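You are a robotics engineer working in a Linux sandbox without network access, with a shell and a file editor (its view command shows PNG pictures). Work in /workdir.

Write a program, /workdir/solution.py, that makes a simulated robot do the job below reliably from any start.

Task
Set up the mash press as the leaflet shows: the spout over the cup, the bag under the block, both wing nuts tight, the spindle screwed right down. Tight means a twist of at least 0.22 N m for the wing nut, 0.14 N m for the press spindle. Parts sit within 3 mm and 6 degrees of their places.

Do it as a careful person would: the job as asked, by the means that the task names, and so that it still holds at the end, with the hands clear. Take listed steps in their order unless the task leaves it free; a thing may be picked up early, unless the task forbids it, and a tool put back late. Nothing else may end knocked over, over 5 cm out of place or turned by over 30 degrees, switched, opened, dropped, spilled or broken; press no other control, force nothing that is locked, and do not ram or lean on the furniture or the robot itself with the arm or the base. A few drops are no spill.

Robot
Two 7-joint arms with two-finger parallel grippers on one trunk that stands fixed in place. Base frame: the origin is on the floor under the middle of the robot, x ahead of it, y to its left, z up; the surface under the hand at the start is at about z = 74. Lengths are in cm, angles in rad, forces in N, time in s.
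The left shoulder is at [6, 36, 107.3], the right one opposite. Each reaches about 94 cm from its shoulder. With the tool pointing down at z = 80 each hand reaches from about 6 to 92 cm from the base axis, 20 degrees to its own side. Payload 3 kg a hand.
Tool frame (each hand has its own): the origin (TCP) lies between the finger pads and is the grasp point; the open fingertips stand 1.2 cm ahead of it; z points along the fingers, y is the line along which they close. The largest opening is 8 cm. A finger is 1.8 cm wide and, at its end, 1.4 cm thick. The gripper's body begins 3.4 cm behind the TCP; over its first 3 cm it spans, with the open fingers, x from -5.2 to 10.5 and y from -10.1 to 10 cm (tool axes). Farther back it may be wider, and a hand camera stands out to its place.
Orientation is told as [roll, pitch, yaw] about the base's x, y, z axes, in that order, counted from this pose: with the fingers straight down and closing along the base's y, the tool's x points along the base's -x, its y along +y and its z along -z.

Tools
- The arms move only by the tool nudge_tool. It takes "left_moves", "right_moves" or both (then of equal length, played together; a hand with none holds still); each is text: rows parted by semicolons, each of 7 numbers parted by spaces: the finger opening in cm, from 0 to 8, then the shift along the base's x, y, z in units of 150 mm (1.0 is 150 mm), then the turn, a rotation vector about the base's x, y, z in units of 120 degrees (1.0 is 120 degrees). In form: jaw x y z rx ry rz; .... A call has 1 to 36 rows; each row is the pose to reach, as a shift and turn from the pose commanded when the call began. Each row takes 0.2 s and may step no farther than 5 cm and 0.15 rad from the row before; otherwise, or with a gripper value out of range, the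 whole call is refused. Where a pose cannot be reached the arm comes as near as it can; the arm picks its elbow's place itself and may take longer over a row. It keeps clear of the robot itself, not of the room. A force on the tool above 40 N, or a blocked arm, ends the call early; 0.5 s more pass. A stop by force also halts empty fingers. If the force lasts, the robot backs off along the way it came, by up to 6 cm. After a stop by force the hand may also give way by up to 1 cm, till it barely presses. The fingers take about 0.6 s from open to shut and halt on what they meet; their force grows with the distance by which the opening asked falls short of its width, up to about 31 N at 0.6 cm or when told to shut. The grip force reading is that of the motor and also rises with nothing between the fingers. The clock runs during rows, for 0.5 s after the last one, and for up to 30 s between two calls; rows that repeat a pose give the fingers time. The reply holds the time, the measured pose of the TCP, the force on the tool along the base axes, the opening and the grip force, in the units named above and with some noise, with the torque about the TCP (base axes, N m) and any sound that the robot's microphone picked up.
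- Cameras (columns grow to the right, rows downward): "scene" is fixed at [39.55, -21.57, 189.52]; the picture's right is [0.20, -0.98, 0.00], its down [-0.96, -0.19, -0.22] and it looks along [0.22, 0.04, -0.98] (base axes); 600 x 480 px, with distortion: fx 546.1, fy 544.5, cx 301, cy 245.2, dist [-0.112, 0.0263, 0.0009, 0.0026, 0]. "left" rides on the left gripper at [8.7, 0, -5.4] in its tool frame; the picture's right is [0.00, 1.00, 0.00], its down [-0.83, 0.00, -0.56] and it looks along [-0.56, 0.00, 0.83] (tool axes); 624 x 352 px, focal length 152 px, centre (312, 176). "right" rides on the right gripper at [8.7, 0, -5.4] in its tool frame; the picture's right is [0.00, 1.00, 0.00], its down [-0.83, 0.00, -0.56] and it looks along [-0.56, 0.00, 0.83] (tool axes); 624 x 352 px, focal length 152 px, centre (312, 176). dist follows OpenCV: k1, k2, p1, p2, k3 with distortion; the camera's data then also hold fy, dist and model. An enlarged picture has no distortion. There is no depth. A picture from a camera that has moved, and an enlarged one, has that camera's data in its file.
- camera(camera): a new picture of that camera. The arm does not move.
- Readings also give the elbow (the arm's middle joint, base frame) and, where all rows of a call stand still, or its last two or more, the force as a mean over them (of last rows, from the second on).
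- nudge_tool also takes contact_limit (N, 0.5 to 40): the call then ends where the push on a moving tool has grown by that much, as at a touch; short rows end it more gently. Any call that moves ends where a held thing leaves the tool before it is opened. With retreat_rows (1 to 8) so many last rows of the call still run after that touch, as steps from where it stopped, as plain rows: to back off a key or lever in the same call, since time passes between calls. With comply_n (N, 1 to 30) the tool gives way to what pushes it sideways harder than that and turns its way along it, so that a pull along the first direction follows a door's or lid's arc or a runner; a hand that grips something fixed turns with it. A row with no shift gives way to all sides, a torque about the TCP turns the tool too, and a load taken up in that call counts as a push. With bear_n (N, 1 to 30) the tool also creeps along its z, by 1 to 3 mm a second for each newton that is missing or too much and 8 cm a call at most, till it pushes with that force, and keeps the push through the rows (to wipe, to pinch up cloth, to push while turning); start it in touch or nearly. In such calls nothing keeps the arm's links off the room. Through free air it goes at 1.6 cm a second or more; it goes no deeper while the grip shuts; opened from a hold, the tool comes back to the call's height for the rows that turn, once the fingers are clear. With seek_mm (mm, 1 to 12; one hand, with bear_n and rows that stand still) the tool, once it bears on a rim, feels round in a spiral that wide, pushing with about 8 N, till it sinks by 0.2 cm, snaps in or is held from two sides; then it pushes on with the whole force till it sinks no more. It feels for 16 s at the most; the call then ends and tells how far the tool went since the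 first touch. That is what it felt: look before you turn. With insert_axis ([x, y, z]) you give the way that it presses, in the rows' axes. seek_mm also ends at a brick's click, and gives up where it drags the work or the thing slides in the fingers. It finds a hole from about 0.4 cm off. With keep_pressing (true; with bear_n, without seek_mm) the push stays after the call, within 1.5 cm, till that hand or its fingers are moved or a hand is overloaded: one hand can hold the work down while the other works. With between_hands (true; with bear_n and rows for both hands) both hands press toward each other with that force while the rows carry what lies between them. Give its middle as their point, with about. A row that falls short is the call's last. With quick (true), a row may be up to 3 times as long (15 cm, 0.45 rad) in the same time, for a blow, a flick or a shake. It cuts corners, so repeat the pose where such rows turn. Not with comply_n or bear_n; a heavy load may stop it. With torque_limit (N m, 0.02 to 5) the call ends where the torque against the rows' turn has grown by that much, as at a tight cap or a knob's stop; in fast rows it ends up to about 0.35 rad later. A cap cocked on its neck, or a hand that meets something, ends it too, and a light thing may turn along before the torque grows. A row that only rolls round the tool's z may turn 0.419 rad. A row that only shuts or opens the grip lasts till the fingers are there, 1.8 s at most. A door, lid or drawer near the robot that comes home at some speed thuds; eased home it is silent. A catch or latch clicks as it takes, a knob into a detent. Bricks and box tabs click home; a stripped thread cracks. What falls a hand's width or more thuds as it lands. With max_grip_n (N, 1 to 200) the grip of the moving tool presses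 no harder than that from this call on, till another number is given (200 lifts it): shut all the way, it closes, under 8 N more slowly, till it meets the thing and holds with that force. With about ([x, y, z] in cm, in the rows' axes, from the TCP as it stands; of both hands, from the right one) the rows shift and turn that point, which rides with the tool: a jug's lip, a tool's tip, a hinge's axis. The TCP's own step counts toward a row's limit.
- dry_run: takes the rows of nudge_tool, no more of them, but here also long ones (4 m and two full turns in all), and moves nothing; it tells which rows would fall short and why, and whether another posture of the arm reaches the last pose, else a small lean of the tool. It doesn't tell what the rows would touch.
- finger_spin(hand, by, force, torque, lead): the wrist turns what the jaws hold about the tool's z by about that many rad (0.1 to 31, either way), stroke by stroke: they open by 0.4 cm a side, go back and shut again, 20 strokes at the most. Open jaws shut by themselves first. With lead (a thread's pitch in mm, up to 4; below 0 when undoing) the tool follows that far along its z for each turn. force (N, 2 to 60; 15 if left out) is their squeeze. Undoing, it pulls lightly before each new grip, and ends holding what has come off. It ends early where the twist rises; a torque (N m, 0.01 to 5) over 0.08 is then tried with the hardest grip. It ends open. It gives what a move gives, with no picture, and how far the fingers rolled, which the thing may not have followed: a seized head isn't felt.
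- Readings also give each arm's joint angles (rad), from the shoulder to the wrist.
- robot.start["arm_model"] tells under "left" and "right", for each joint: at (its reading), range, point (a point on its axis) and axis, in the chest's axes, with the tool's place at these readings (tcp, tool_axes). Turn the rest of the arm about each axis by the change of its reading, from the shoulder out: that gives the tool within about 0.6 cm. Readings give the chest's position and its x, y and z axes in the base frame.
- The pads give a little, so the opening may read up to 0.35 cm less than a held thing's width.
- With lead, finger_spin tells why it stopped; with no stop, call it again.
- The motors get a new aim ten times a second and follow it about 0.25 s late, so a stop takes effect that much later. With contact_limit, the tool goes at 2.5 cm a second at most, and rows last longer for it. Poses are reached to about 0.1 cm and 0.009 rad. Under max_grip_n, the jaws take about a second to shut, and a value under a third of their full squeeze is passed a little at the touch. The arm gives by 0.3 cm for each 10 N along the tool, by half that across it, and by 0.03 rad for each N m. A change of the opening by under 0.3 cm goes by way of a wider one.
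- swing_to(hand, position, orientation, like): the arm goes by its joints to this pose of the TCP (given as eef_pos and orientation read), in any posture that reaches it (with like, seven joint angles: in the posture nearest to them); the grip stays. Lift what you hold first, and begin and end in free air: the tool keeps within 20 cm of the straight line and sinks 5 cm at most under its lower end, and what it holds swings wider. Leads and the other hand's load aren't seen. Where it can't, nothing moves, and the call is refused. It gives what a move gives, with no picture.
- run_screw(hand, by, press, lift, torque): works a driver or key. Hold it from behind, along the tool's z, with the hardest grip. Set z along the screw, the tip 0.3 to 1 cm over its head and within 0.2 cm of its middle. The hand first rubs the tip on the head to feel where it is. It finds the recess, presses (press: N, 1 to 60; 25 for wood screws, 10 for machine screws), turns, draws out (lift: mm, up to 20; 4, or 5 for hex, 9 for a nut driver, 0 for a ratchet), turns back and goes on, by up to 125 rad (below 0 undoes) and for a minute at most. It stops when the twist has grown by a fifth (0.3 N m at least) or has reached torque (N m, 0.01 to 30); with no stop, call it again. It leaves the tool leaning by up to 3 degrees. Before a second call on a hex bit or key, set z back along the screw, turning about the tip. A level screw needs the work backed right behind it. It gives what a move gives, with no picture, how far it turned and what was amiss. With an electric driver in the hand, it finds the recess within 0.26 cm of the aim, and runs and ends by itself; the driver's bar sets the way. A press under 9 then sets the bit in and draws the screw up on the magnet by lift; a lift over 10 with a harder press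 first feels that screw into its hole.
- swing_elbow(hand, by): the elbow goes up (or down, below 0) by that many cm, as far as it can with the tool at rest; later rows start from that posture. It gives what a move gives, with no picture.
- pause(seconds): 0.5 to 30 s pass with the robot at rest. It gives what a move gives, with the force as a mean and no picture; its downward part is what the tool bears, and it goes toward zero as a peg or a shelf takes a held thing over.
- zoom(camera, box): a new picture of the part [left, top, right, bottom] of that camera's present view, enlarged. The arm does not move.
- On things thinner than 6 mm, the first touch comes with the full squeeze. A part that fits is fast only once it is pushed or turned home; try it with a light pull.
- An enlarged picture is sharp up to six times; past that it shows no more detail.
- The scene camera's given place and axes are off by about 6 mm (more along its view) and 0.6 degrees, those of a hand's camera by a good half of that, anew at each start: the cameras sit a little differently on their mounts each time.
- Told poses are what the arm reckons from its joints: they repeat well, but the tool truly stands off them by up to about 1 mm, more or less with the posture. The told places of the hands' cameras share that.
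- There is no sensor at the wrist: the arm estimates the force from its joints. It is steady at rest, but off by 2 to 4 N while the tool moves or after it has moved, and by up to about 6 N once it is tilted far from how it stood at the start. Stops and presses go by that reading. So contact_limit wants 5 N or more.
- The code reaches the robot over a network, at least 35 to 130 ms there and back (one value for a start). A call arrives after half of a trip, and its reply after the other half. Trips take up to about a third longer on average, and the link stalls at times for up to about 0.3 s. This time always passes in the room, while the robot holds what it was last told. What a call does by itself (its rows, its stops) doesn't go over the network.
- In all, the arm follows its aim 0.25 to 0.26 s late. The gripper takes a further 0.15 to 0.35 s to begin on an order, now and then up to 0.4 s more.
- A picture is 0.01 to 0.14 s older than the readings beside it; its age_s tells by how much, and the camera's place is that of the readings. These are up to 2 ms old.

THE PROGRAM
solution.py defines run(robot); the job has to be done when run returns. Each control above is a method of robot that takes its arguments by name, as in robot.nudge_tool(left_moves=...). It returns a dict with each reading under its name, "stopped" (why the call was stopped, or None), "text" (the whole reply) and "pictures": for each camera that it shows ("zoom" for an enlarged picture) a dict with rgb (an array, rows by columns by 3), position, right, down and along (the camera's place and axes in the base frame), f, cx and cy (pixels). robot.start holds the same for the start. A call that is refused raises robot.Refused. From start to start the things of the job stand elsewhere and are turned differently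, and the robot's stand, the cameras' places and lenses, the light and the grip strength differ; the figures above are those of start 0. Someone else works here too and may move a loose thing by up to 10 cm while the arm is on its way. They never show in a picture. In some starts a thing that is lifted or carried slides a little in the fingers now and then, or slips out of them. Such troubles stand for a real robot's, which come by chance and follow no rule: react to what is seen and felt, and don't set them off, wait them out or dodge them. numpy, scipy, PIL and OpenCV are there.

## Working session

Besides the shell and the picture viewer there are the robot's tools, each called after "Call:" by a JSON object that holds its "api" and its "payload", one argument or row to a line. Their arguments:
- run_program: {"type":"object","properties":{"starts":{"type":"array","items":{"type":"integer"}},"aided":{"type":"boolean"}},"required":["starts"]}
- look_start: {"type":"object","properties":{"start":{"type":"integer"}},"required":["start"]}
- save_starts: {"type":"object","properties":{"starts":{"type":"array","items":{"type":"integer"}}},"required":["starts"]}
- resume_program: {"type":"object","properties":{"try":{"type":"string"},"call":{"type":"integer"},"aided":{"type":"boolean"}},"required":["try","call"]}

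Start 0 reads:
time: 0.0
left_eef_pos: [55.19, 8.95, 117.58]
left_orientation: [0.0, 0.0, 0.002]
left_ft_force: [0.0, 0.0, 0.0]
left_ft_torque: [0.0, 0.0, 0.0]
left_gripper_width: 8.0
left_grasp_force: 0.0
left_joint angles: [0.386, -0.005, 0.117, 1.805, 0.0, 1.342, 0.504]
left_elbow: [13.11, 32.1, 138.91]
right_eef_pos: [42.27, -40.17, 117.66]
right_orientation: [0.0, -0.002, 0.0]
right_ft_force: [0.0, 0.0, 0.0]
right_ft_torque: [0.0, 0.0, 0.0]
right_gripper_width: 8.0
right_grasp_force: 0.1
right_joint angles: [-0.054, -0.62, -0.049, 2.388, -0.028, 1.372, -0.087]
right_elbow: [-5.61, -35.8, 137.8]
chest position: [0.01, 0.01, 107.3]
chest axes: [[1.0, 0.0004, 0.0], [-0.0004, 1.0, 0.0], [0.0, 0.0, 1.0]]
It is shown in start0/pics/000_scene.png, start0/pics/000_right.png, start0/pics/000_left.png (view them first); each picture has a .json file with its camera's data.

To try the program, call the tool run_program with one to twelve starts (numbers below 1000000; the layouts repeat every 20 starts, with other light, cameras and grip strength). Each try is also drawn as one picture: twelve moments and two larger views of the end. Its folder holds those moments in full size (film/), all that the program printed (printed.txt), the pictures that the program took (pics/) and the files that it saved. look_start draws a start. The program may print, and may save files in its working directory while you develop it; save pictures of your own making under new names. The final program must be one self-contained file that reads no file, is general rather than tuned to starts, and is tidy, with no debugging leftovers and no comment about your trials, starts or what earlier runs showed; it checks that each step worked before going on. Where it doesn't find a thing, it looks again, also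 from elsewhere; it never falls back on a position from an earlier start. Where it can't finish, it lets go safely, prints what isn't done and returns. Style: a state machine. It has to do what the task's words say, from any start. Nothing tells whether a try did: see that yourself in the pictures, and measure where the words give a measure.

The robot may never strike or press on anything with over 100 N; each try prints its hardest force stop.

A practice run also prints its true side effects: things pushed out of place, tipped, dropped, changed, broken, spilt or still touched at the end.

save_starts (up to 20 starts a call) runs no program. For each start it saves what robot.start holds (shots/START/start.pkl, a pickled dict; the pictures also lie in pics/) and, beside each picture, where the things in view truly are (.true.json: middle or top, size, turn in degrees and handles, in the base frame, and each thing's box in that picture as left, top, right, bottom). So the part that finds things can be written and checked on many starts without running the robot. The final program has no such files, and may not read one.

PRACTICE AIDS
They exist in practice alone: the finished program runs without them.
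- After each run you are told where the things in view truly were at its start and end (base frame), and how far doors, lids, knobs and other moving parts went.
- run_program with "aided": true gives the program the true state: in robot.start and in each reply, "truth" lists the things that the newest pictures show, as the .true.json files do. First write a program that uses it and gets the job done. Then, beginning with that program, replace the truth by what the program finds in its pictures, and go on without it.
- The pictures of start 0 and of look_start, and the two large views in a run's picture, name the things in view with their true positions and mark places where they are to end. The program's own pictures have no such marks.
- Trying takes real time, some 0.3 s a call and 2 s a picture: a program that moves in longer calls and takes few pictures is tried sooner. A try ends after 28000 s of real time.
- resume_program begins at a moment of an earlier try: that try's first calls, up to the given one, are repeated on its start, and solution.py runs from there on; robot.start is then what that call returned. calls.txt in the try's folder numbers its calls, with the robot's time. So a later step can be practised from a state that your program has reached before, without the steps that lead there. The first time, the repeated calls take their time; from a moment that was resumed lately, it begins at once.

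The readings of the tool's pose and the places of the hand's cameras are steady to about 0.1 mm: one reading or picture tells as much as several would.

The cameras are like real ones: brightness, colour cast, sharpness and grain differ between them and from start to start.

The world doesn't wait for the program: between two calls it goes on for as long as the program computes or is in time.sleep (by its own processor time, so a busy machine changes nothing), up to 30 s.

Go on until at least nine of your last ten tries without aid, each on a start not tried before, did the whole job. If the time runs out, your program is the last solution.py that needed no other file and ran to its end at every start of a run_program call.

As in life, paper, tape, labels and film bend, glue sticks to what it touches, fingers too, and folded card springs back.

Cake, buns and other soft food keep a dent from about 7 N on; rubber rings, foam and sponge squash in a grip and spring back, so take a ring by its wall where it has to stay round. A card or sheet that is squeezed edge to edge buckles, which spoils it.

```bash
cd /workdir; ls -laR . | head -50; for f in start0/pics/*.json; do echo $f; cat $f; echo; done; nproc; free -g; python3 -V
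```

```text
.:
total 16
drwxr-xr-x  4 agent agent 4096 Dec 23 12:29 .
drwxr-xr-x 22 root  root  4096 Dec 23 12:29 ..
drwxr-xr-x  2 agent agent 4096 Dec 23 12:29 pics
drwxr-xr-x  3 agent agent 4096 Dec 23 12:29 start0

./pics:
total 8
drwxr-xr-x 2 agent agent 4096 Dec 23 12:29 .
drwxr-xr-x 4 agent agent 4096 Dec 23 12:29 ..

./start0:
total 12
drwxr-xr-x 3 agent agent 4096 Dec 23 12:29 .
drwxr-xr-x 4 agent agent 4096 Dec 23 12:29 ..
drwxr-xr-x 2 agent agent 4096 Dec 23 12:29 pics

./start0/pics:
total 992
drwxr-xr-x 2 agent agent   4096 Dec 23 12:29 .
drwxr-xr-x 3 agent agent   4096 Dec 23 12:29 ..
-rw-r--r-- 1 agent agent    193 Jan  1  1970 000_left.json
-rw-r--r-- 1 agent agent 329720 Jan  1  1970 000_left.png
-rw-r--r-- 1 agent agent    193 Jan  1  1970 000_right.json
-rw-r--r-- 1 agent agent 255667 Jan  1  1970 000_right.png
-rw-r--r-- 1 agent agent    273 Jan  1  1970 000_scene.json
-rw-r--r-- 1 agent agent 403464 Jan  1  1970 000_scene.png
start0/pics/000_left.json
{"position": [46.52, 8.92, 122.94], "right": [-0.0003, 1.0, 0.0007], "down": [0.8264, -0.0001, 0.5631], "along": [0.5631, 0.0007, -0.8264], "f": 152.1, "cx": 312.0, "cy": 176.0, "age_s": 0.063}
start0/pics/000_right.json
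{"position": [33.56, -40.19, 122.91], "right": [0.0013, 1.0, 0.0017], "down": [0.8254, -0.002, 0.5645], "along": [0.5645, 0.0008, -0.8254], "f": 152.1, "cx": 312.0, "cy": 176.0, "age_s": 0.068}
start0/pics/000_scene.json
{"position": [39.55, -21.57, 189.52], "right": [0.1958, -0.9806, 0.0], "down": [-0.9564, -0.191, -0.2209], "along": [0.2167, 0.0433, -0.9753], "f": 546.1, "cx": 301.0, "cy": 245.2, "fy": 544.5, "dist": [-0.112, 0.0263, 0.0009, 0.0026, 0], "model": "radial", "age_s": 0.063}
2
               total        used        free      shared  buff/cache   available
Mem:               3           0           3           0           0           3
Swap:              0           0           0
Python 3.13.15
```

View /workdir/start0/pics/000_scene.png

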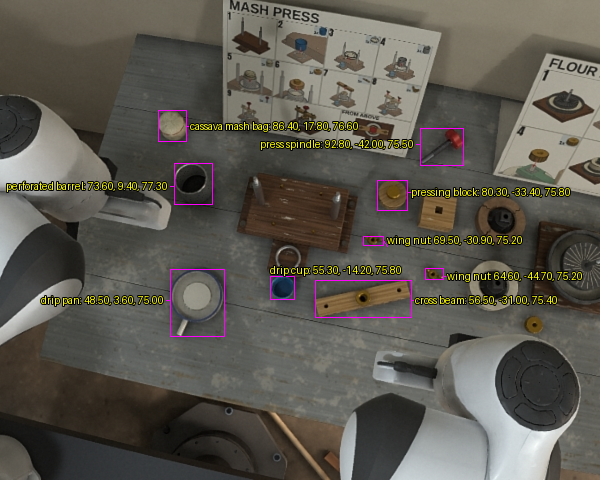

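View /workdir/start0/pics/000_right.png

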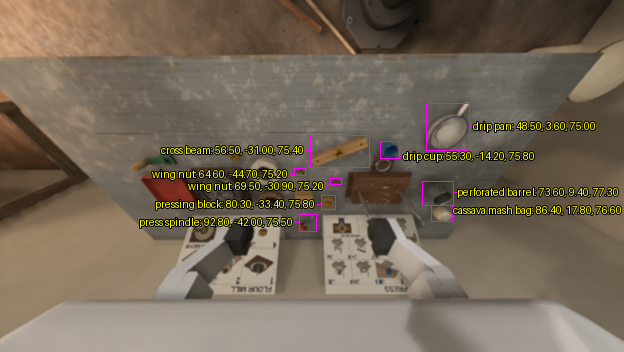

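View /workdir/start0/pics/000_left.png

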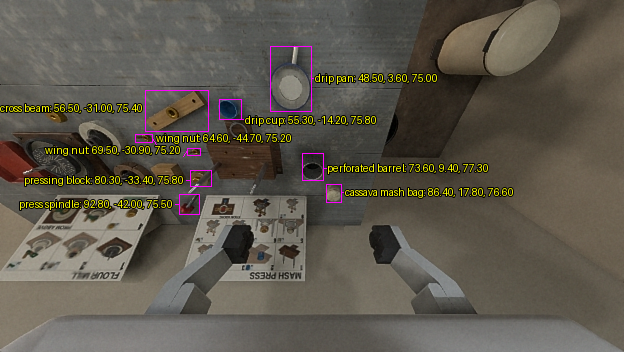

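Call:
{"api": "save_starts", "payload": {
  "starts": [0,1,2,3,4,5,6,7,8,9,10,11,12,13,14,15,16,17,18,19]
}}

```text
shots/0: start.pkl, pics/000_scene.true.json, pics/000_right.true.json, pics/000_left.true.json
shots/1: start.pkl, pics/000_scene.true.json, pics/000_right.true.json, pics/000_left.true.json
shots/2: start.pkl, pics/000_scene.true.json, pics/000_right.true.json, pics/000_left.true.json
shots/3: start.pkl, pics/000_scene.true.json, pics/000_right.true.json, pics/000_left.true.json
shots/4: start.pkl, pics/000_scene.true.json, pics/000_right.true.json, pics/000_left.true.json
shots/5: start.pkl, pics/000_scene.true.json, pics/000_right.true.json, pics/000_left.true.json
shots/6: start.pkl, pics/000_scene.true.json, pics/000_right.true.json, pics/000_left.true.json
shots/7: start.pkl, pics/000_scene.true.json, pics/000_right.true.json, pics/000_left.true.json
shots/8: start.pkl, pics/000_scene.true.json, pics/000_right.true.json, pics/000_left.true.json
shots/9: start.pkl, pics/000_scene.true.json, pics/000_right.true.json, pics/000_left.true.json
shots/10: start.pkl, pics/000_scene.true.json, pics/000_right.true.json, pics/000_left.true.json
shots/11: start.pkl, pics/000_scene.true.json, pics/000_right.true.json, pics/000_left.true.json
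shots/12: start.pkl, pics/000_scene.true.json, pics/000_right.true.json, pics/000_left.true.json
shots/13: start.pkl, pics/000_scene.true.json, pics/000_right.true.json, pics/000_left.true.json
shots/14: start.pkl, pics/000_scene.true.json, pics/000_right.true.json, pics/000_left.true.json
shots/15: start.pkl, pics/000_scene.true.json, pics/000_right.true.json, pics/000_left.true.json
shots/16: start.pkl, pics/000_scene.true.json, pics/000_right.true.json, pics/000_left.true.json
shots/17: start.pkl, pics/000_scene.true.json, pics/000_right.true.json, pics/000_left.true.json
shots/18: start.pkl, pics/000_scene.true.json, pics/000_right.true.json, pics/000_left.true.json
shots/19: start.pkl, pics/000_scene.true.json, pics/000_right.true.json, pics/000_left.true.json
```

```bash
cd /workdir; cat > solution.py <<'EOF'
import numpy as np
from PIL import Image
def run(robot):
    print(robot.start.keys())
    for k,v in robot.start.items():
        if k!='pictures': print(k, v)
    for i,box in enumerate([[215,0,445,165],[220,0,335,90],[330,10,445,100],[220,70,335,160],[330,80,445,170],[230,160,370,310],[150,100,250,220],[160,255,260,345],[300,230,450,330],[360,115,480,250]]):
        r=robot.zoom(camera='scene',box=box)
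        p=r['pictures']['zoom']
        print({k:v for k,v in p.items() if k!='rgb'}, p['rgb'].shape, r['time'])
    print(r)
EOF
```

```text
(no output)
```

Call:
{"api": "run_program", "payload": {
  "starts": [0],
  "aided": true
}}

```text
start 0: the program crashed; ended at 0 s after 1 calls; force stops 0; side effects: none; picture: runs/002_start0/film.png
truly, at the start (base frame, cm): drip cup middle [55.3, -14.2, 75.8], turned -124.0 degrees; drip pan middle [48.5, 3.6, 75.0], turned -102.0 degrees; perforated barrel middle [73.6, 9.4, 77.3], turned -120.0 degrees; cassava mash bag middle [86.4, 17.8, 76.6], turned -116.0 degrees; pressing block middle [80.3, -33.4, 75.8], turned -52.0 degrees; cross beam middle [56.5, -31.0, 75.4], turned -66.0 degrees; wing nut middle [69.5, -30.9, 75.2], turned -88.0 degrees; wing nut middle [64.6, -44.7, 75.2], turned 72.0 degrees; press spindle middle [92.8, -42.0, 75.5], turned 46.0 degrees
truly, at the end (base frame, cm): drip cup middle [55.3, -14.2, 75.8], turned -124.0 degrees; drip pan middle [48.5, 3.6, 75.0], turned -102.0 degrees; perforated barrel middle [73.6, 9.4, 77.3], turned -120.0 degrees; cassava mash bag middle [86.4, 17.8, 76.6], turned -116.0 degrees; pressing block middle [80.3, -33.4, 75.8], turned -52.0 degrees; cross beam middle [56.5, -31.0, 75.4], turned -66.0 degrees; wing nut middle [69.5, -30.9, 75.2], turned -88.0 degrees; wing nut middle [64.6, -44.7, 75.2], turned 72.0 degrees; press spindle middle [92.8, -42.0, 75.5], turned 46.0 degrees
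'centre': [56.5, -31.0, 75.4], 'size': [19.6, 3.6, 2.8], 'yaw': -66.0, 'tilt': 0, 'foot_top_z': [74.0, 76.8]}, {'name': 'wing nut', 'centre': [69.5, -30.9, 75.2], 'size': [4.2, 1.9, 2.4], 'yaw': -88.0, 'tilt': 0, 'foot_top_z': [74.0, 76.4]}, {'name': 'wing nut', 'centre': [64.6, -44.7, 75.2], 'size': [4.2, 1.9, 2.4], 'yaw': 72.0, 'tilt': 0, 'foot_top_z': [74.0, 76.4]}, {'name': 'press spindle', 'centre': [92.8, -42.0, 75.5], 'size': [4.9, 4.2, 10.0], 'yaw': 46.0, 'tilt': 80, 'foot_top_z': [72.5, 78.5]}]
arm_model {'left': {'at': [0.38572, -0.00559, 0.11729, 1.80519, 0.0007, 1.34216, 0.50405], 'range': [[-2.86234, 2.86234], [-1.72788, 1.72788], [-2.86234, 2.86234], [0.10472, 3.03687], [-2.86234, 2.86234], [-0.57596, 3.12414], [-3.64774, 2.07694]], 'point': [[6.0, 36.0, 0.0], [6.0, 36.0, 0.0], [5.83, 36.07, 31.6], [13.06, 32.09, 31.65], [47.47, 13.16, 30.97], [47.47, 13.16, 30.97], [55.18, 8.92, 20.27]], 'axis': [[0.0, 0.0, -1.0], [0.3762, 0.9266, 0.0], [0.0052, -0.0021, -1.0], [0.482, 0.8762, 0.0007], [-0.8534, 0.4693, 0.2268], [0.4818, 0.8763, 0.0], [0.0001, -0.0001, 1.0]], 'slides': [False, False, False, False, False, False, False], 'tcp': [55.18, 8.92, 10.27], 'tool_axes': [[-1.0, -0.0013, 0.0001], [-0.0013, 1.0, 0.0001], [-0.0001, 0.0001, -1.0]]}, 'right': {'at': [-0.05411, -0.61977, -0.04835, 2.38778, -0.02775, 1.37183, -0.08779], 'range': [[-2.86234, 2.86234], [-1.72788, 1.72788], [-2.86234, 2.86234], [0.10472, 3.03687], [-2.86234, 2.86234], [-0.57596, 3.12414], [-3.64774, 2.07694]], 'point': [[6.0, -36.0, 0.0], [6.0, -36.0, 0.0], [-12.33, -35.01, 25.72], [-5.65, -35.77, 30.51], [33.45, -39.45, 31.05], [33.45, -39.45, 31.05], [42.23, -40.21, 20.36]], 'axis': [[0.0, 0.0, 1.0], [0.054, 0.9985, 0.0], [-0.5801, 0.0314, 0.814], [0.0933, 0.9952, 0.0281], [0.9767, -0.086,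 -0.1964], [0.0879, 0.9961, 0.001], [0.0014, 0.0008, -1.0]], 'slides': [False, False, False, False, False, False, False], 'tcp': [42.24, -40.2, 10.36], 'tool_axes': [[-1.0, 0.0003, -0.0014], [0.0003, 1.0, 0.0008], [0.0014, 0.0008, -1.0]]}}
Traceback (most recent call last):
  File "solution.py", line 10, in run
    print({k:v for k,v in p.items() if k!='rgb'}, p['rgb'].shape, r['time'])
                                                                  ~^^^^^^^^
KeyError: 'time'
```

```bash
cd /workdir; cat runs/002_start0/printed.txt | cut -c1-2500; ls -R runs; cat shots/0/pics/000_scene.true.json; sed -i "s/, r\['time'\])/)/" solution.py
```

```text
dict_keys(['stopped', 'text', 'time', 'left_eef_pos', 'left_orientation', 'left_ft_force', 'left_ft_torque', 'left_gripper_width', 'left_grasp_force', 'left_joint angles', 'left_elbow', 'right_eef_pos', 'right_orientation', 'right_ft_force', 'right_ft_torque', 'right_gripper_width', 'right_grasp_force', 'right_joint angles', 'right_elbow', 'chest position', 'chest axes', 'truth', 'pictures', 'arm_model'])
stopped None
text time: 0.0
left_eef_pos: [55.19, 8.95, 117.58]
left_orientation: [0.0, 0.0, 0.002]
left_ft_force: [0.0, 0.0, 0.0]
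left_ft_torque: [0.0, 0.0, 0.0]
left_gripper_width: 8.0
left_grasp_force: 0.0
left_joint angles: [0.386, -0.005, 0.117, 1.805, 0.0, 1.342, 0.504]
left_elbow: [13.11, 32.1, 138.91]
right_eef_pos: [42.27, -40.17, 117.66]
right_orientation: [0.0, -0.002, 0.0]
right_ft_force: [0.0, 0.0, 0.0]
right_ft_torque: [0.0, 0.0, 0.0]
right_gripper_width: 8.0
right_grasp_force: 0.1
right_joint angles: [-0.054, -0.62, -0.049, 2.388, -0.028, 1.372, -0.087]
right_elbow: [-5.61, -35.8, 137.8]
chest position: [0.01, 0.01, 107.3]
chest axes: [[1.0, 0.0004, 0.0], [-0.0004, 1.0, 0.0], [0.0, 0.0, 1.0]]
time 0.0
left_eef_pos [55.19, 8.95, 117.58]
left_orientation [0.0, 0.0, 0.002]
left_ft_force [0.0, 0.0, 0.0]
left_ft_torque [0.0, 0.0, 0.0]
left_gripper_width 8.0
left_grasp_force 0.0
left_joint angles [0.386, -0.005, 0.117, 1.805, 0.0, 1.342, 0.504]
left_elbow [13.11, 32.1, 138.91]
right_eef_pos [42.27, -40.17, 117.66]
right_orientation [0.0, -0.002, 0.0]
right_ft_force [0.0, 0.0, 0.0]
right_ft_torque [0.0, 0.0, 0.0]
right_gripper_width 8.0
right_grasp_force 0.1
right_joint angles [-0.054, -0.62, -0.049, 2.388, -0.028, 1.372, -0.087]
right_elbow [-5.61, -35.8, 137.8]
chest position [0.01, 0.01, 107.3]
chest axes [[1.0, 0.0004, 0.0], [-0.0004, 1.0, 0.0], [0.0, 0.0, 1.0]]
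truth [{'name': 'drip cup', 'centre': [55.3, -14.2, 75.8], 'size': [4.8, 4.7, 3.6], 'yaw': -124.0, 'tilt': 0, 'foot_top_z': [74.0, 77.6]}, {'name': 'drip pan', 'centre': [48.5, 3.6, 75.0], 'size': [11.0, 14.4, 2.0], 'yaw': -102.0, 'tilt': 0, 'foot_top_z': [74.0, 76.0]}, {'name': 'perforated barrel', 'centre': [73.6, 9.4, 77.3], 'size': [7.0, 7.0, 6.6], 'yaw': -120.0, 'tilt': 0, 'foot_top_z': [74.0, 80.6]}, {'name': 'cassava mash bag', 'centre': [86.4, 17.8, 76.6], 'size': [5.8, 5.8, 5.2], 'yaw': -116.0, 'tilt': 0, 'foot_top_z': [74.0, 79.2]}, {'name': 'pressing block', 'centre': [80.3, -33.4, 75.8], 'size': [6.2, 6.2, 3.6], 'yaw': -52.0, 'tilt': 0, 'foot_top_z': [74.0, 77.6]}, {'name': 'cross beam', 'centre': [56.5, -31.0, 75.4], 'size': [19.6, 3.6, 2.8], 'yaw': -66.0, 'tilt': 0, 'foot_top_z': [74.0, 76.8]}, {'name': 'wing nut', 'centre': [69.5, -30.9, 75.2], 'size': [4.2, 1.9, 2.4], 'yaw': -88.0, 'tilt': 0, 'foot_top_z': [74.0, 76.4]}, {'name': 'wing nut', 'centre': [64.6, -44.7, 75.2], 'size': [4.2, 1.9, 2.4], 'yaw': 72.0, 'tilt': 0, 'foot_top_z': [74.0, 76.4]}, {'name': 'press spindle', 'centre': [92.8, -42.0, 75.5], 'size': [4.9, 4.2, 10.0], 'yaw': 46.0, 'tilt': 80, 'foot_top_z': [72.5, 78.5]}]
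arm_model {'left': {'at': [0.38572, -0.00559, 0.11729, 1.80519, 0.0007, 1.34216, 0.50405], 'range': [[-2.86234, 2.86234], [-1.72788, 1.72788], [-2.86234, 2.86234], [0.10472, 3.03687], [-2.86234, 2.86234], [-0.57596, 3.12414], [-3.64774, 2.07694]], 'point': [[6.0, 36.0, 0.0], [6.0, 36.0, 0.0], [5.83, 36.07, 31.6], [13.06, 32.09, 31.65], [47.47, 13.16, 30.97], [47.47, 13.16, 30.97], [55.18, 8.92, 20.27]], 'axis': [[0.0, 0.0, -1.0], [0.3762, 0.9266, 0.0], [0.0052, -0.0021, -1.0], [0.482, 0.8762, 0.0007], [-0.8534, 0.4693, 0.2268], [0.4818, 0.8763, 0.0], [0.0001, -0.0001, 1.0]], 'slides': [False, False, False, False, False, False, False], 'tcp': [55.18, 8.92, 10.27], 'tool_axes': [[-1.0, -0.0013, 0.0001], [-0.0013, 1.0, 0.0001], [-0.0001, 0.0001, -1.0]]}, 'right': {'at': [-0.05411, -0.61977, -0.04835, 2.38778, -0.02775, 1.37183, -0.08779], 'range': [[-2.86234, 2.86234], [-1.72788, 1.72788], [-2.86234, 2.86234], [0.10472, 3.03687], [-2.86234, 2.86234], [-0.57596, 3.12414], [-3.64774, 2.07694]], 'point': [[6.0, -36.0, 0.0], [6.0, -36.0, 0.0], [-12.33, -35.01, 25.72], [-5.65, -35.77, 30.51], [33.45, -39.45, 31.05], [33.45, -39.45, 31.05], [42.23, -40.21, 20.36]], 'axis': [[0.0, 0.0, 1.0], [0.054, 0.9985, 0.0], [-0.5801, 0.0314, 0.814], [0.0933, 0.9952, 0.0281], [0.9767, -0.086, -0.1964], [0.0879, 0.9961, 0.001], [0.0014, 0.0008, -1.0]], 'slides': [False, False, False, False, False, False, False], 'tcp': [42.24, -40.2, 10.36], 'tool_axes': [[-1.0, 0.0003, -0.0014], [0.0003, 1.0, 0.0008], [0.0014, 0.0008, -1.0]]}}
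Traceback (most recent call last):
  File "solution.py", line 10, in run
    print({k:v for k,v in p.items() if k!='rgb'}, p['rgb'].shape, r['time'])
                                                                  ~^^^^^^^^
KeyError: 'time'
runs:
002_start0

runs/002_start0:
calls.txt
film
film.png
pics
printed.txt
solution.py

runs/002_start0/film:
00_0s.png
01_0s.png
02_0s.png
03_0s.png
04_0s.png
05_0s.png
06_0s.png
07_0s.png
08_0s.png
09_0s.png
10_0s.png
11_0s.png

runs/002_start0/pics:
000_left.json
000_left.png
000_right.json
000_right.png
000_scene.json
000_scene.png
001_zoom.json
001_zoom.png
{"time_s": 0.0, "things": [{"name": "drip cup", "centre": [55.3, -14.2, 75.8], "size": [4.8, 4.7, 3.6], "yaw": -124.0, "tilt": 0, "foot_top_z": [74.0, 77.6], "box": [270, 276, 294, 299]}, {"name": "drip pan", "centre": [48.5, 3.6, 75.0], "size": [11.0, 14.4, 2.0], "yaw": -102.0, "tilt": 0, "foot_top_z": [74.0, 76.0], "box": [170, 269, 224, 336]}, {"name": "perforated barrel", "centre": [73.6, 9.4, 77.3], "size": [7.0, 7.0, 6.6], "yaw": -120.0, "tilt": 0, "foot_top_z": [74.0, 80.6], "box": [174, 163, 212, 204]}, {"name": "cassava mash bag", "centre": [86.4, 17.8, 76.6], "size": [5.8, 5.8, 5.2], "yaw": -116.0, "tilt": 0, "foot_top_z": [74.0, 79.2], "box": [158, 110, 186, 141]}, {"name": "pressing block", "centre": [80.3, -33.4, 75.8], "size": [6.2, 6.2, 3.6], "yaw": -52.0, "tilt": 0, "foot_top_z": [74.0, 77.6], "box": [377, 180, 407, 210]}, {"name": "cross beam", "centre": [56.5, -31.0, 75.4], "size": [19.6, 3.6, 2.8], "yaw": -66.0, "tilt": 0, "foot_top_z": [74.0, 76.8], "box": [315, 280, 411, 317]}, {"name": "wing nut", "centre": [69.5, -30.9, 75.2], "size": [4.2, 1.9, 2.4], "yaw": -88.0, "tilt": 0, "foot_top_z": [74.0, 76.4], "box": [363, 236, 383, 245]}, {"name": "wing nut",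 "centre": [64.6, -44.7, 75.2], "size": [4.2, 1.9, 2.4], "yaw": 72.0, "tilt": 0, "foot_top_z": [74.0, 76.4], "box": [425, 268, 443, 279]}, {"name": "press spindle", "centre": [92.8, -42.0, 75.5], "size": [4.9, 4.2, 10.0], "yaw": 46.0, "tilt": 80, "foot_top_z": [72.5, 78.5], "box": [420, 128, 463, 165]}]}
```

Call:
{"api": "run_program", "payload": {
  "starts": [0],
  "aided": true
}}

```text
start 0: the program ran to its end; ended at 1 s after 10 calls; force stops 0; side effects: none; picture: runs/003_start0/film.png
truly, at the start (base frame, cm): drip cup middle [55.3, -14.2, 75.8], turned -124.0 degrees; drip pan middle [48.5, 3.6, 75.0], turned -102.0 degrees; perforated barrel middle [73.6, 9.4, 77.3], turned -120.0 degrees; cassava mash bag middle [86.4, 17.8, 76.6], turned -116.0 degrees; pressing block middle [80.3, -33.4, 75.8], turned -52.0 degrees; cross beam middle [56.5, -31.0, 75.4], turned -66.0 degrees; wing nut middle [69.5, -30.9, 75.2], turned -88.0 degrees; wing nut middle [64.6, -44.7, 75.2], turned 72.0 degrees; press spindle middle [92.8, -42.0, 75.5], turned 46.0 degrees
truly, at the end (base frame, cm): drip cup middle [55.3, -14.2, 75.8], turned -124.0 degrees; drip pan middle [48.5, 3.6, 75.0], turned -102.0 degrees; perforated barrel middle [73.6, 9.4, 77.3], turned -120.0 degrees; cassava mash bag middle [86.4, 17.8, 76.6], turned -116.0 degrees; pressing block middle [80.3, -33.4, 75.8], turned -52.0 degrees; cross beam middle [56.5, -31.0, 75.4], turned -66.0 degrees; wing nut middle [69.5, -30.9, 75.2], turned -88.0 degrees; wing nut middle [64.6, -44.7, 75.2], turned 72.0 degrees; press spindle middle [92.8, -42.0, 75.5], turned 46.0 degrees
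up', 'centre': [55.3, -14.2, 75.8], 'size': [4.8, 4.7, 3.6], 'yaw': -124.0, 'tilt': 0, 'foot_top_z': [74.0, 77.6]}, {'name': 'drip pan', 'centre': [48.5, 3.6, 75.0], 'size': [11.0, 14.4, 2.0], 'yaw': -102.0, 'tilt': 0, 'foot_top_z': [74.0, 76.0]}, {'name': 'perforated barrel', 'centre': [73.6, 9.4, 77.3], 'size': [7.0, 7.0, 6.6], 'yaw': -120.0, 'tilt': 0, 'foot_top_z': [74.0, 80.6]}, {'name': 'cassava mash bag', 'centre': [86.4, 17.8, 76.6], 'size': [5.8, 5.8, 5.2], 'yaw': -116.0, 'tilt': 0, 'foot_top_z': [74.0, 79.2]}, {'name': 'pressing block', 'centre': [80.3, -33.4, 75.8], 'size': [6.2, 6.2, 3.6], 'yaw': -52.0, 'tilt': 0, 'foot_top_z': [74.0, 77.6]}, {'name': 'cross beam', 'centre': [56.5, -31.0, 75.4], 'size': [19.6, 3.6, 2.8], 'yaw': -66.0, 'tilt': 0, 'foot_top_z': [74.0, 76.8]}, {'name': 'wing nut', 'centre': [69.5, -30.9, 75.2], 'size': [4.2, 1.9, 2.4], 'yaw': -88.0, 'tilt': 0, 'foot_top_z': [74.0, 76.4]}, {'name': 'wing nut', 'centre': [64.6, -44.7, 75.2], 'size': [4.2, 1.9, 2.4], 'yaw': 72.0, 'tilt': 0, 'foot_top_z': [74.0, 76.4]}, {'name': 'press spindle', 'centre': [92.8, -42.0, 75.5], 'size': [4.9, 4.2, 10.0], 'yaw': 46.0, 'tilt': 80, 'foot_top_z': [72.5, 78.5]}], 'pictures': {'zoom': {'position': array([ 39.55, -21.57, 189.52]), 'right': array([ 0.1958, -0.9806,  0.    ]), 'down': array([-0.9564, -0.191 , -0.2209]), 'along': array([ 0.2167,  0.0433, -0.9753]), 'f': 1897.7, 'cx': -118.7, 'cy': 461.9, 'age_s': 0.077, 'rgb': array([[[147, 145, 132],
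        [147, 145, 132],
        [147, 144, 132],
        ...,
        [ 87,  84,  73],
        [ 87,  83,  74],
        [ 87,  84,  74]],

       [[145, 144, 132],
        [145, 143, 131],
        [145, 143, 130],
        ...,
        [ 86,  83,  73],
        [ 87,  83,  73],
        [ 87,  82,  72]],

       [[147, 145, 134],
        [146, 144, 132],
        [146, 144, 132],
        ...,
        [ 88,  85,  75],
        [ 88,  84,  75],
        [ 88,  84,  74]],

       ...,

       [[ 75,  56,  42],
        [ 75,  56,  42],
        [ 73,  55,  41],
        ...,
        [ 56,  55,  50],
        [ 60,  60,  54],
        [ 59,  60,  54]],

       [[ 73,  55,  41],
        [ 74,  55,  41],
        [ 74,  54,  39],
        ...,
        [ 58,  58,  53],
        [ 61,  61,  56],
        [ 59,  60,  53]],

       [[ 66,  49,  35],
        [ 70,  52,  39],
        [ 72,  53,  39],
        ...,
        [ 59,  58,  53],
        [ 60,  60,  55],
        [ 59,  60,  53]]], shape=(479, 600, 3), dtype=uint8)}}}
```

```bash
cd /workdir; ls runs/003_start0/pics; cat runs/003_start0/calls.txt; cat runs/003_start0/pics/002_zoom.json
```

```text
000_left.json
000_left.png
000_right.json
000_right.png
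000_scene.json
000_scene.png
001_zoom.json
001_zoom.png
002_zoom.json
002_zoom.png
003_zoom.json
003_zoom.png
004_zoom.json
004_zoom.png
005_zoom.json
005_zoom.png
006_zoom.json
006_zoom.png
007_zoom.json
007_zoom.png
008_zoom.json
008_zoom.png
009_zoom.json
009_zoom.png
010_zoom.json
010_zoom.png
1 0.1 s zoom
2 0.2 s zoom
3 0.3 s zoom
4 0.4 s zoom
5 0.5 s zoom
6 0.6 s zoom
7 0.7 s zoom
8 0.8 s zoom
9 0.9 s zoom
10 1.0 s zoom
{"position": [39.55, -21.57, 189.52], "right": [0.1958, -0.9806, 0.0], "down": [-0.9564, -0.191, -0.2209], "along": [0.2167, 0.0433, -0.9753], "f": 2736.4, "cx": 422.8, "cy": 1266.6, "age_s": 0.087}
```

View /workdir/runs/003_start0/pics/001_zoom.png

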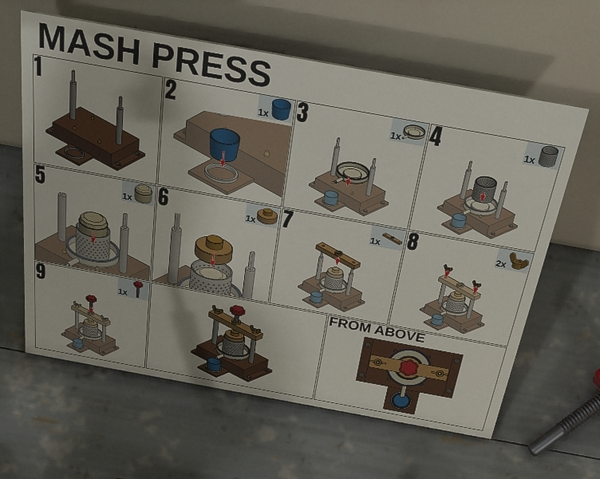

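View /workdir/runs/003_start0/film.png

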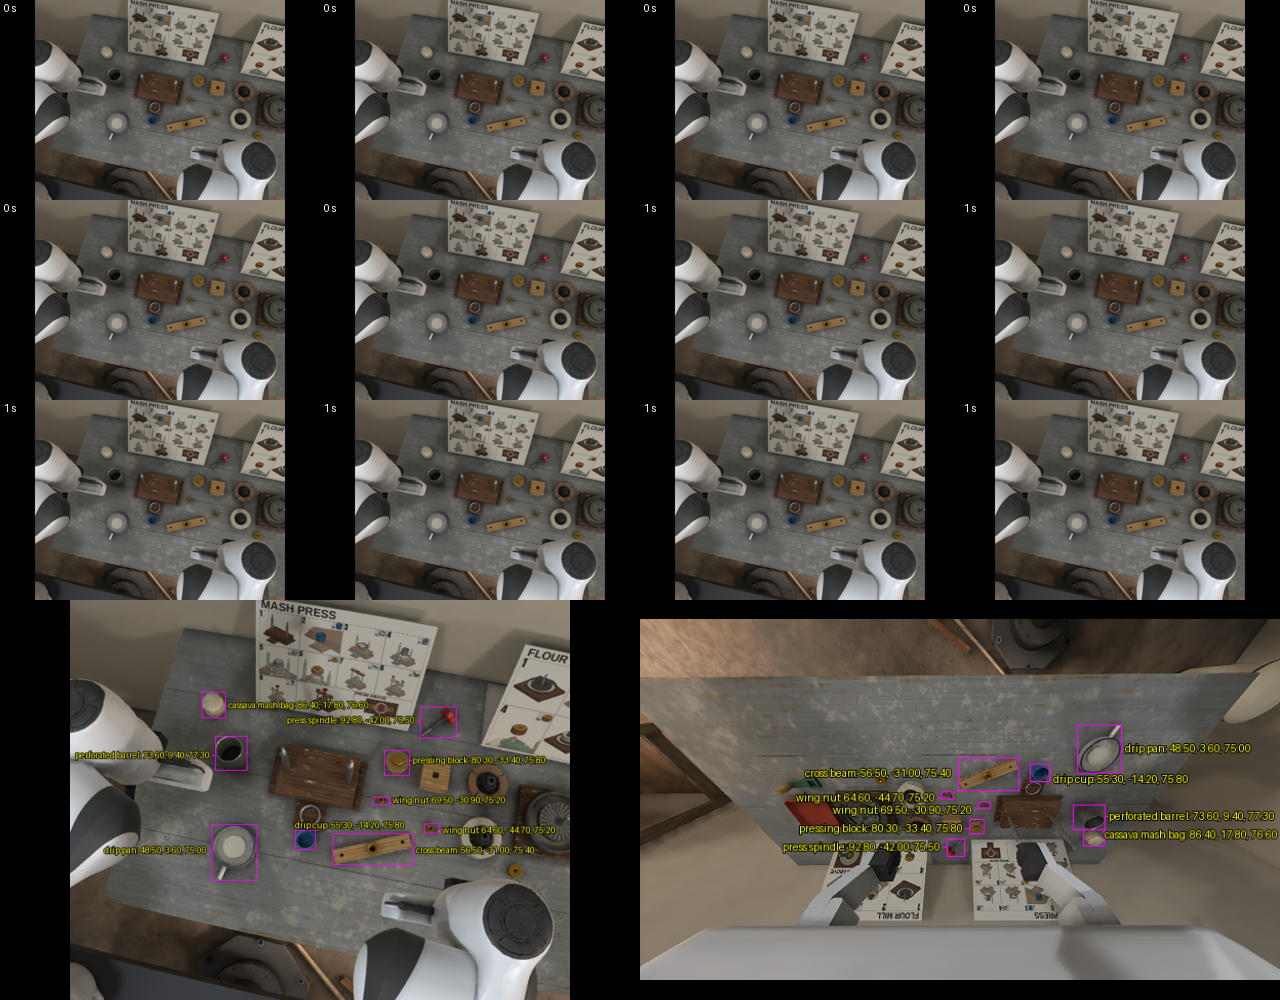

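```bash
cd /workdir; mkdir -p tmp; cat > mont.py <<'EOF'
import sys
from PIL import Image, ImageDraw
def montage(files,out,cols=2,w=None,labels=True):
    ims=[Image.open(f).convert('RGB') if isinstance(f,str) else f for f in files]
    if w: ims=[im.resize((w,int(im.height*w/im.width)),Image.LANCZOS) for im in ims]
    W=max(i.width for i in ims);H=max(i.height for i in ims)
    rows=(len(ims)+cols-1)//cols
    M=Image.new('RGB',(W*cols,H*rows))
    d=ImageDraw.Draw(M)
    for k,im in enumerate(ims):
        M.paste(im,((k%cols)*W,(k//cols)*H))
        if labels and isinstance(files[k],str): d.text(((k%cols)*W+3,(k//cols)*H+3),files[k][-32:],fill=(255,255,0))
    M.save(out)
if __name__=='__main__':
    out,cols,w=sys.argv[1],int(sys.argv[2]),int(sys.argv[3])
    montage(sys.argv[4:],out,cols,w or None)
EOF
python3 mont.py tmp/a.png 2 0 runs/003_start0/pics/00[2-5]_zoom.png; python3 mont.py tmp/b.png 3 0 runs/003_start0/pics/00[6-9]_zoom.png runs/003_start0/pics/010_zoom.png
```

```text
(no output)
```

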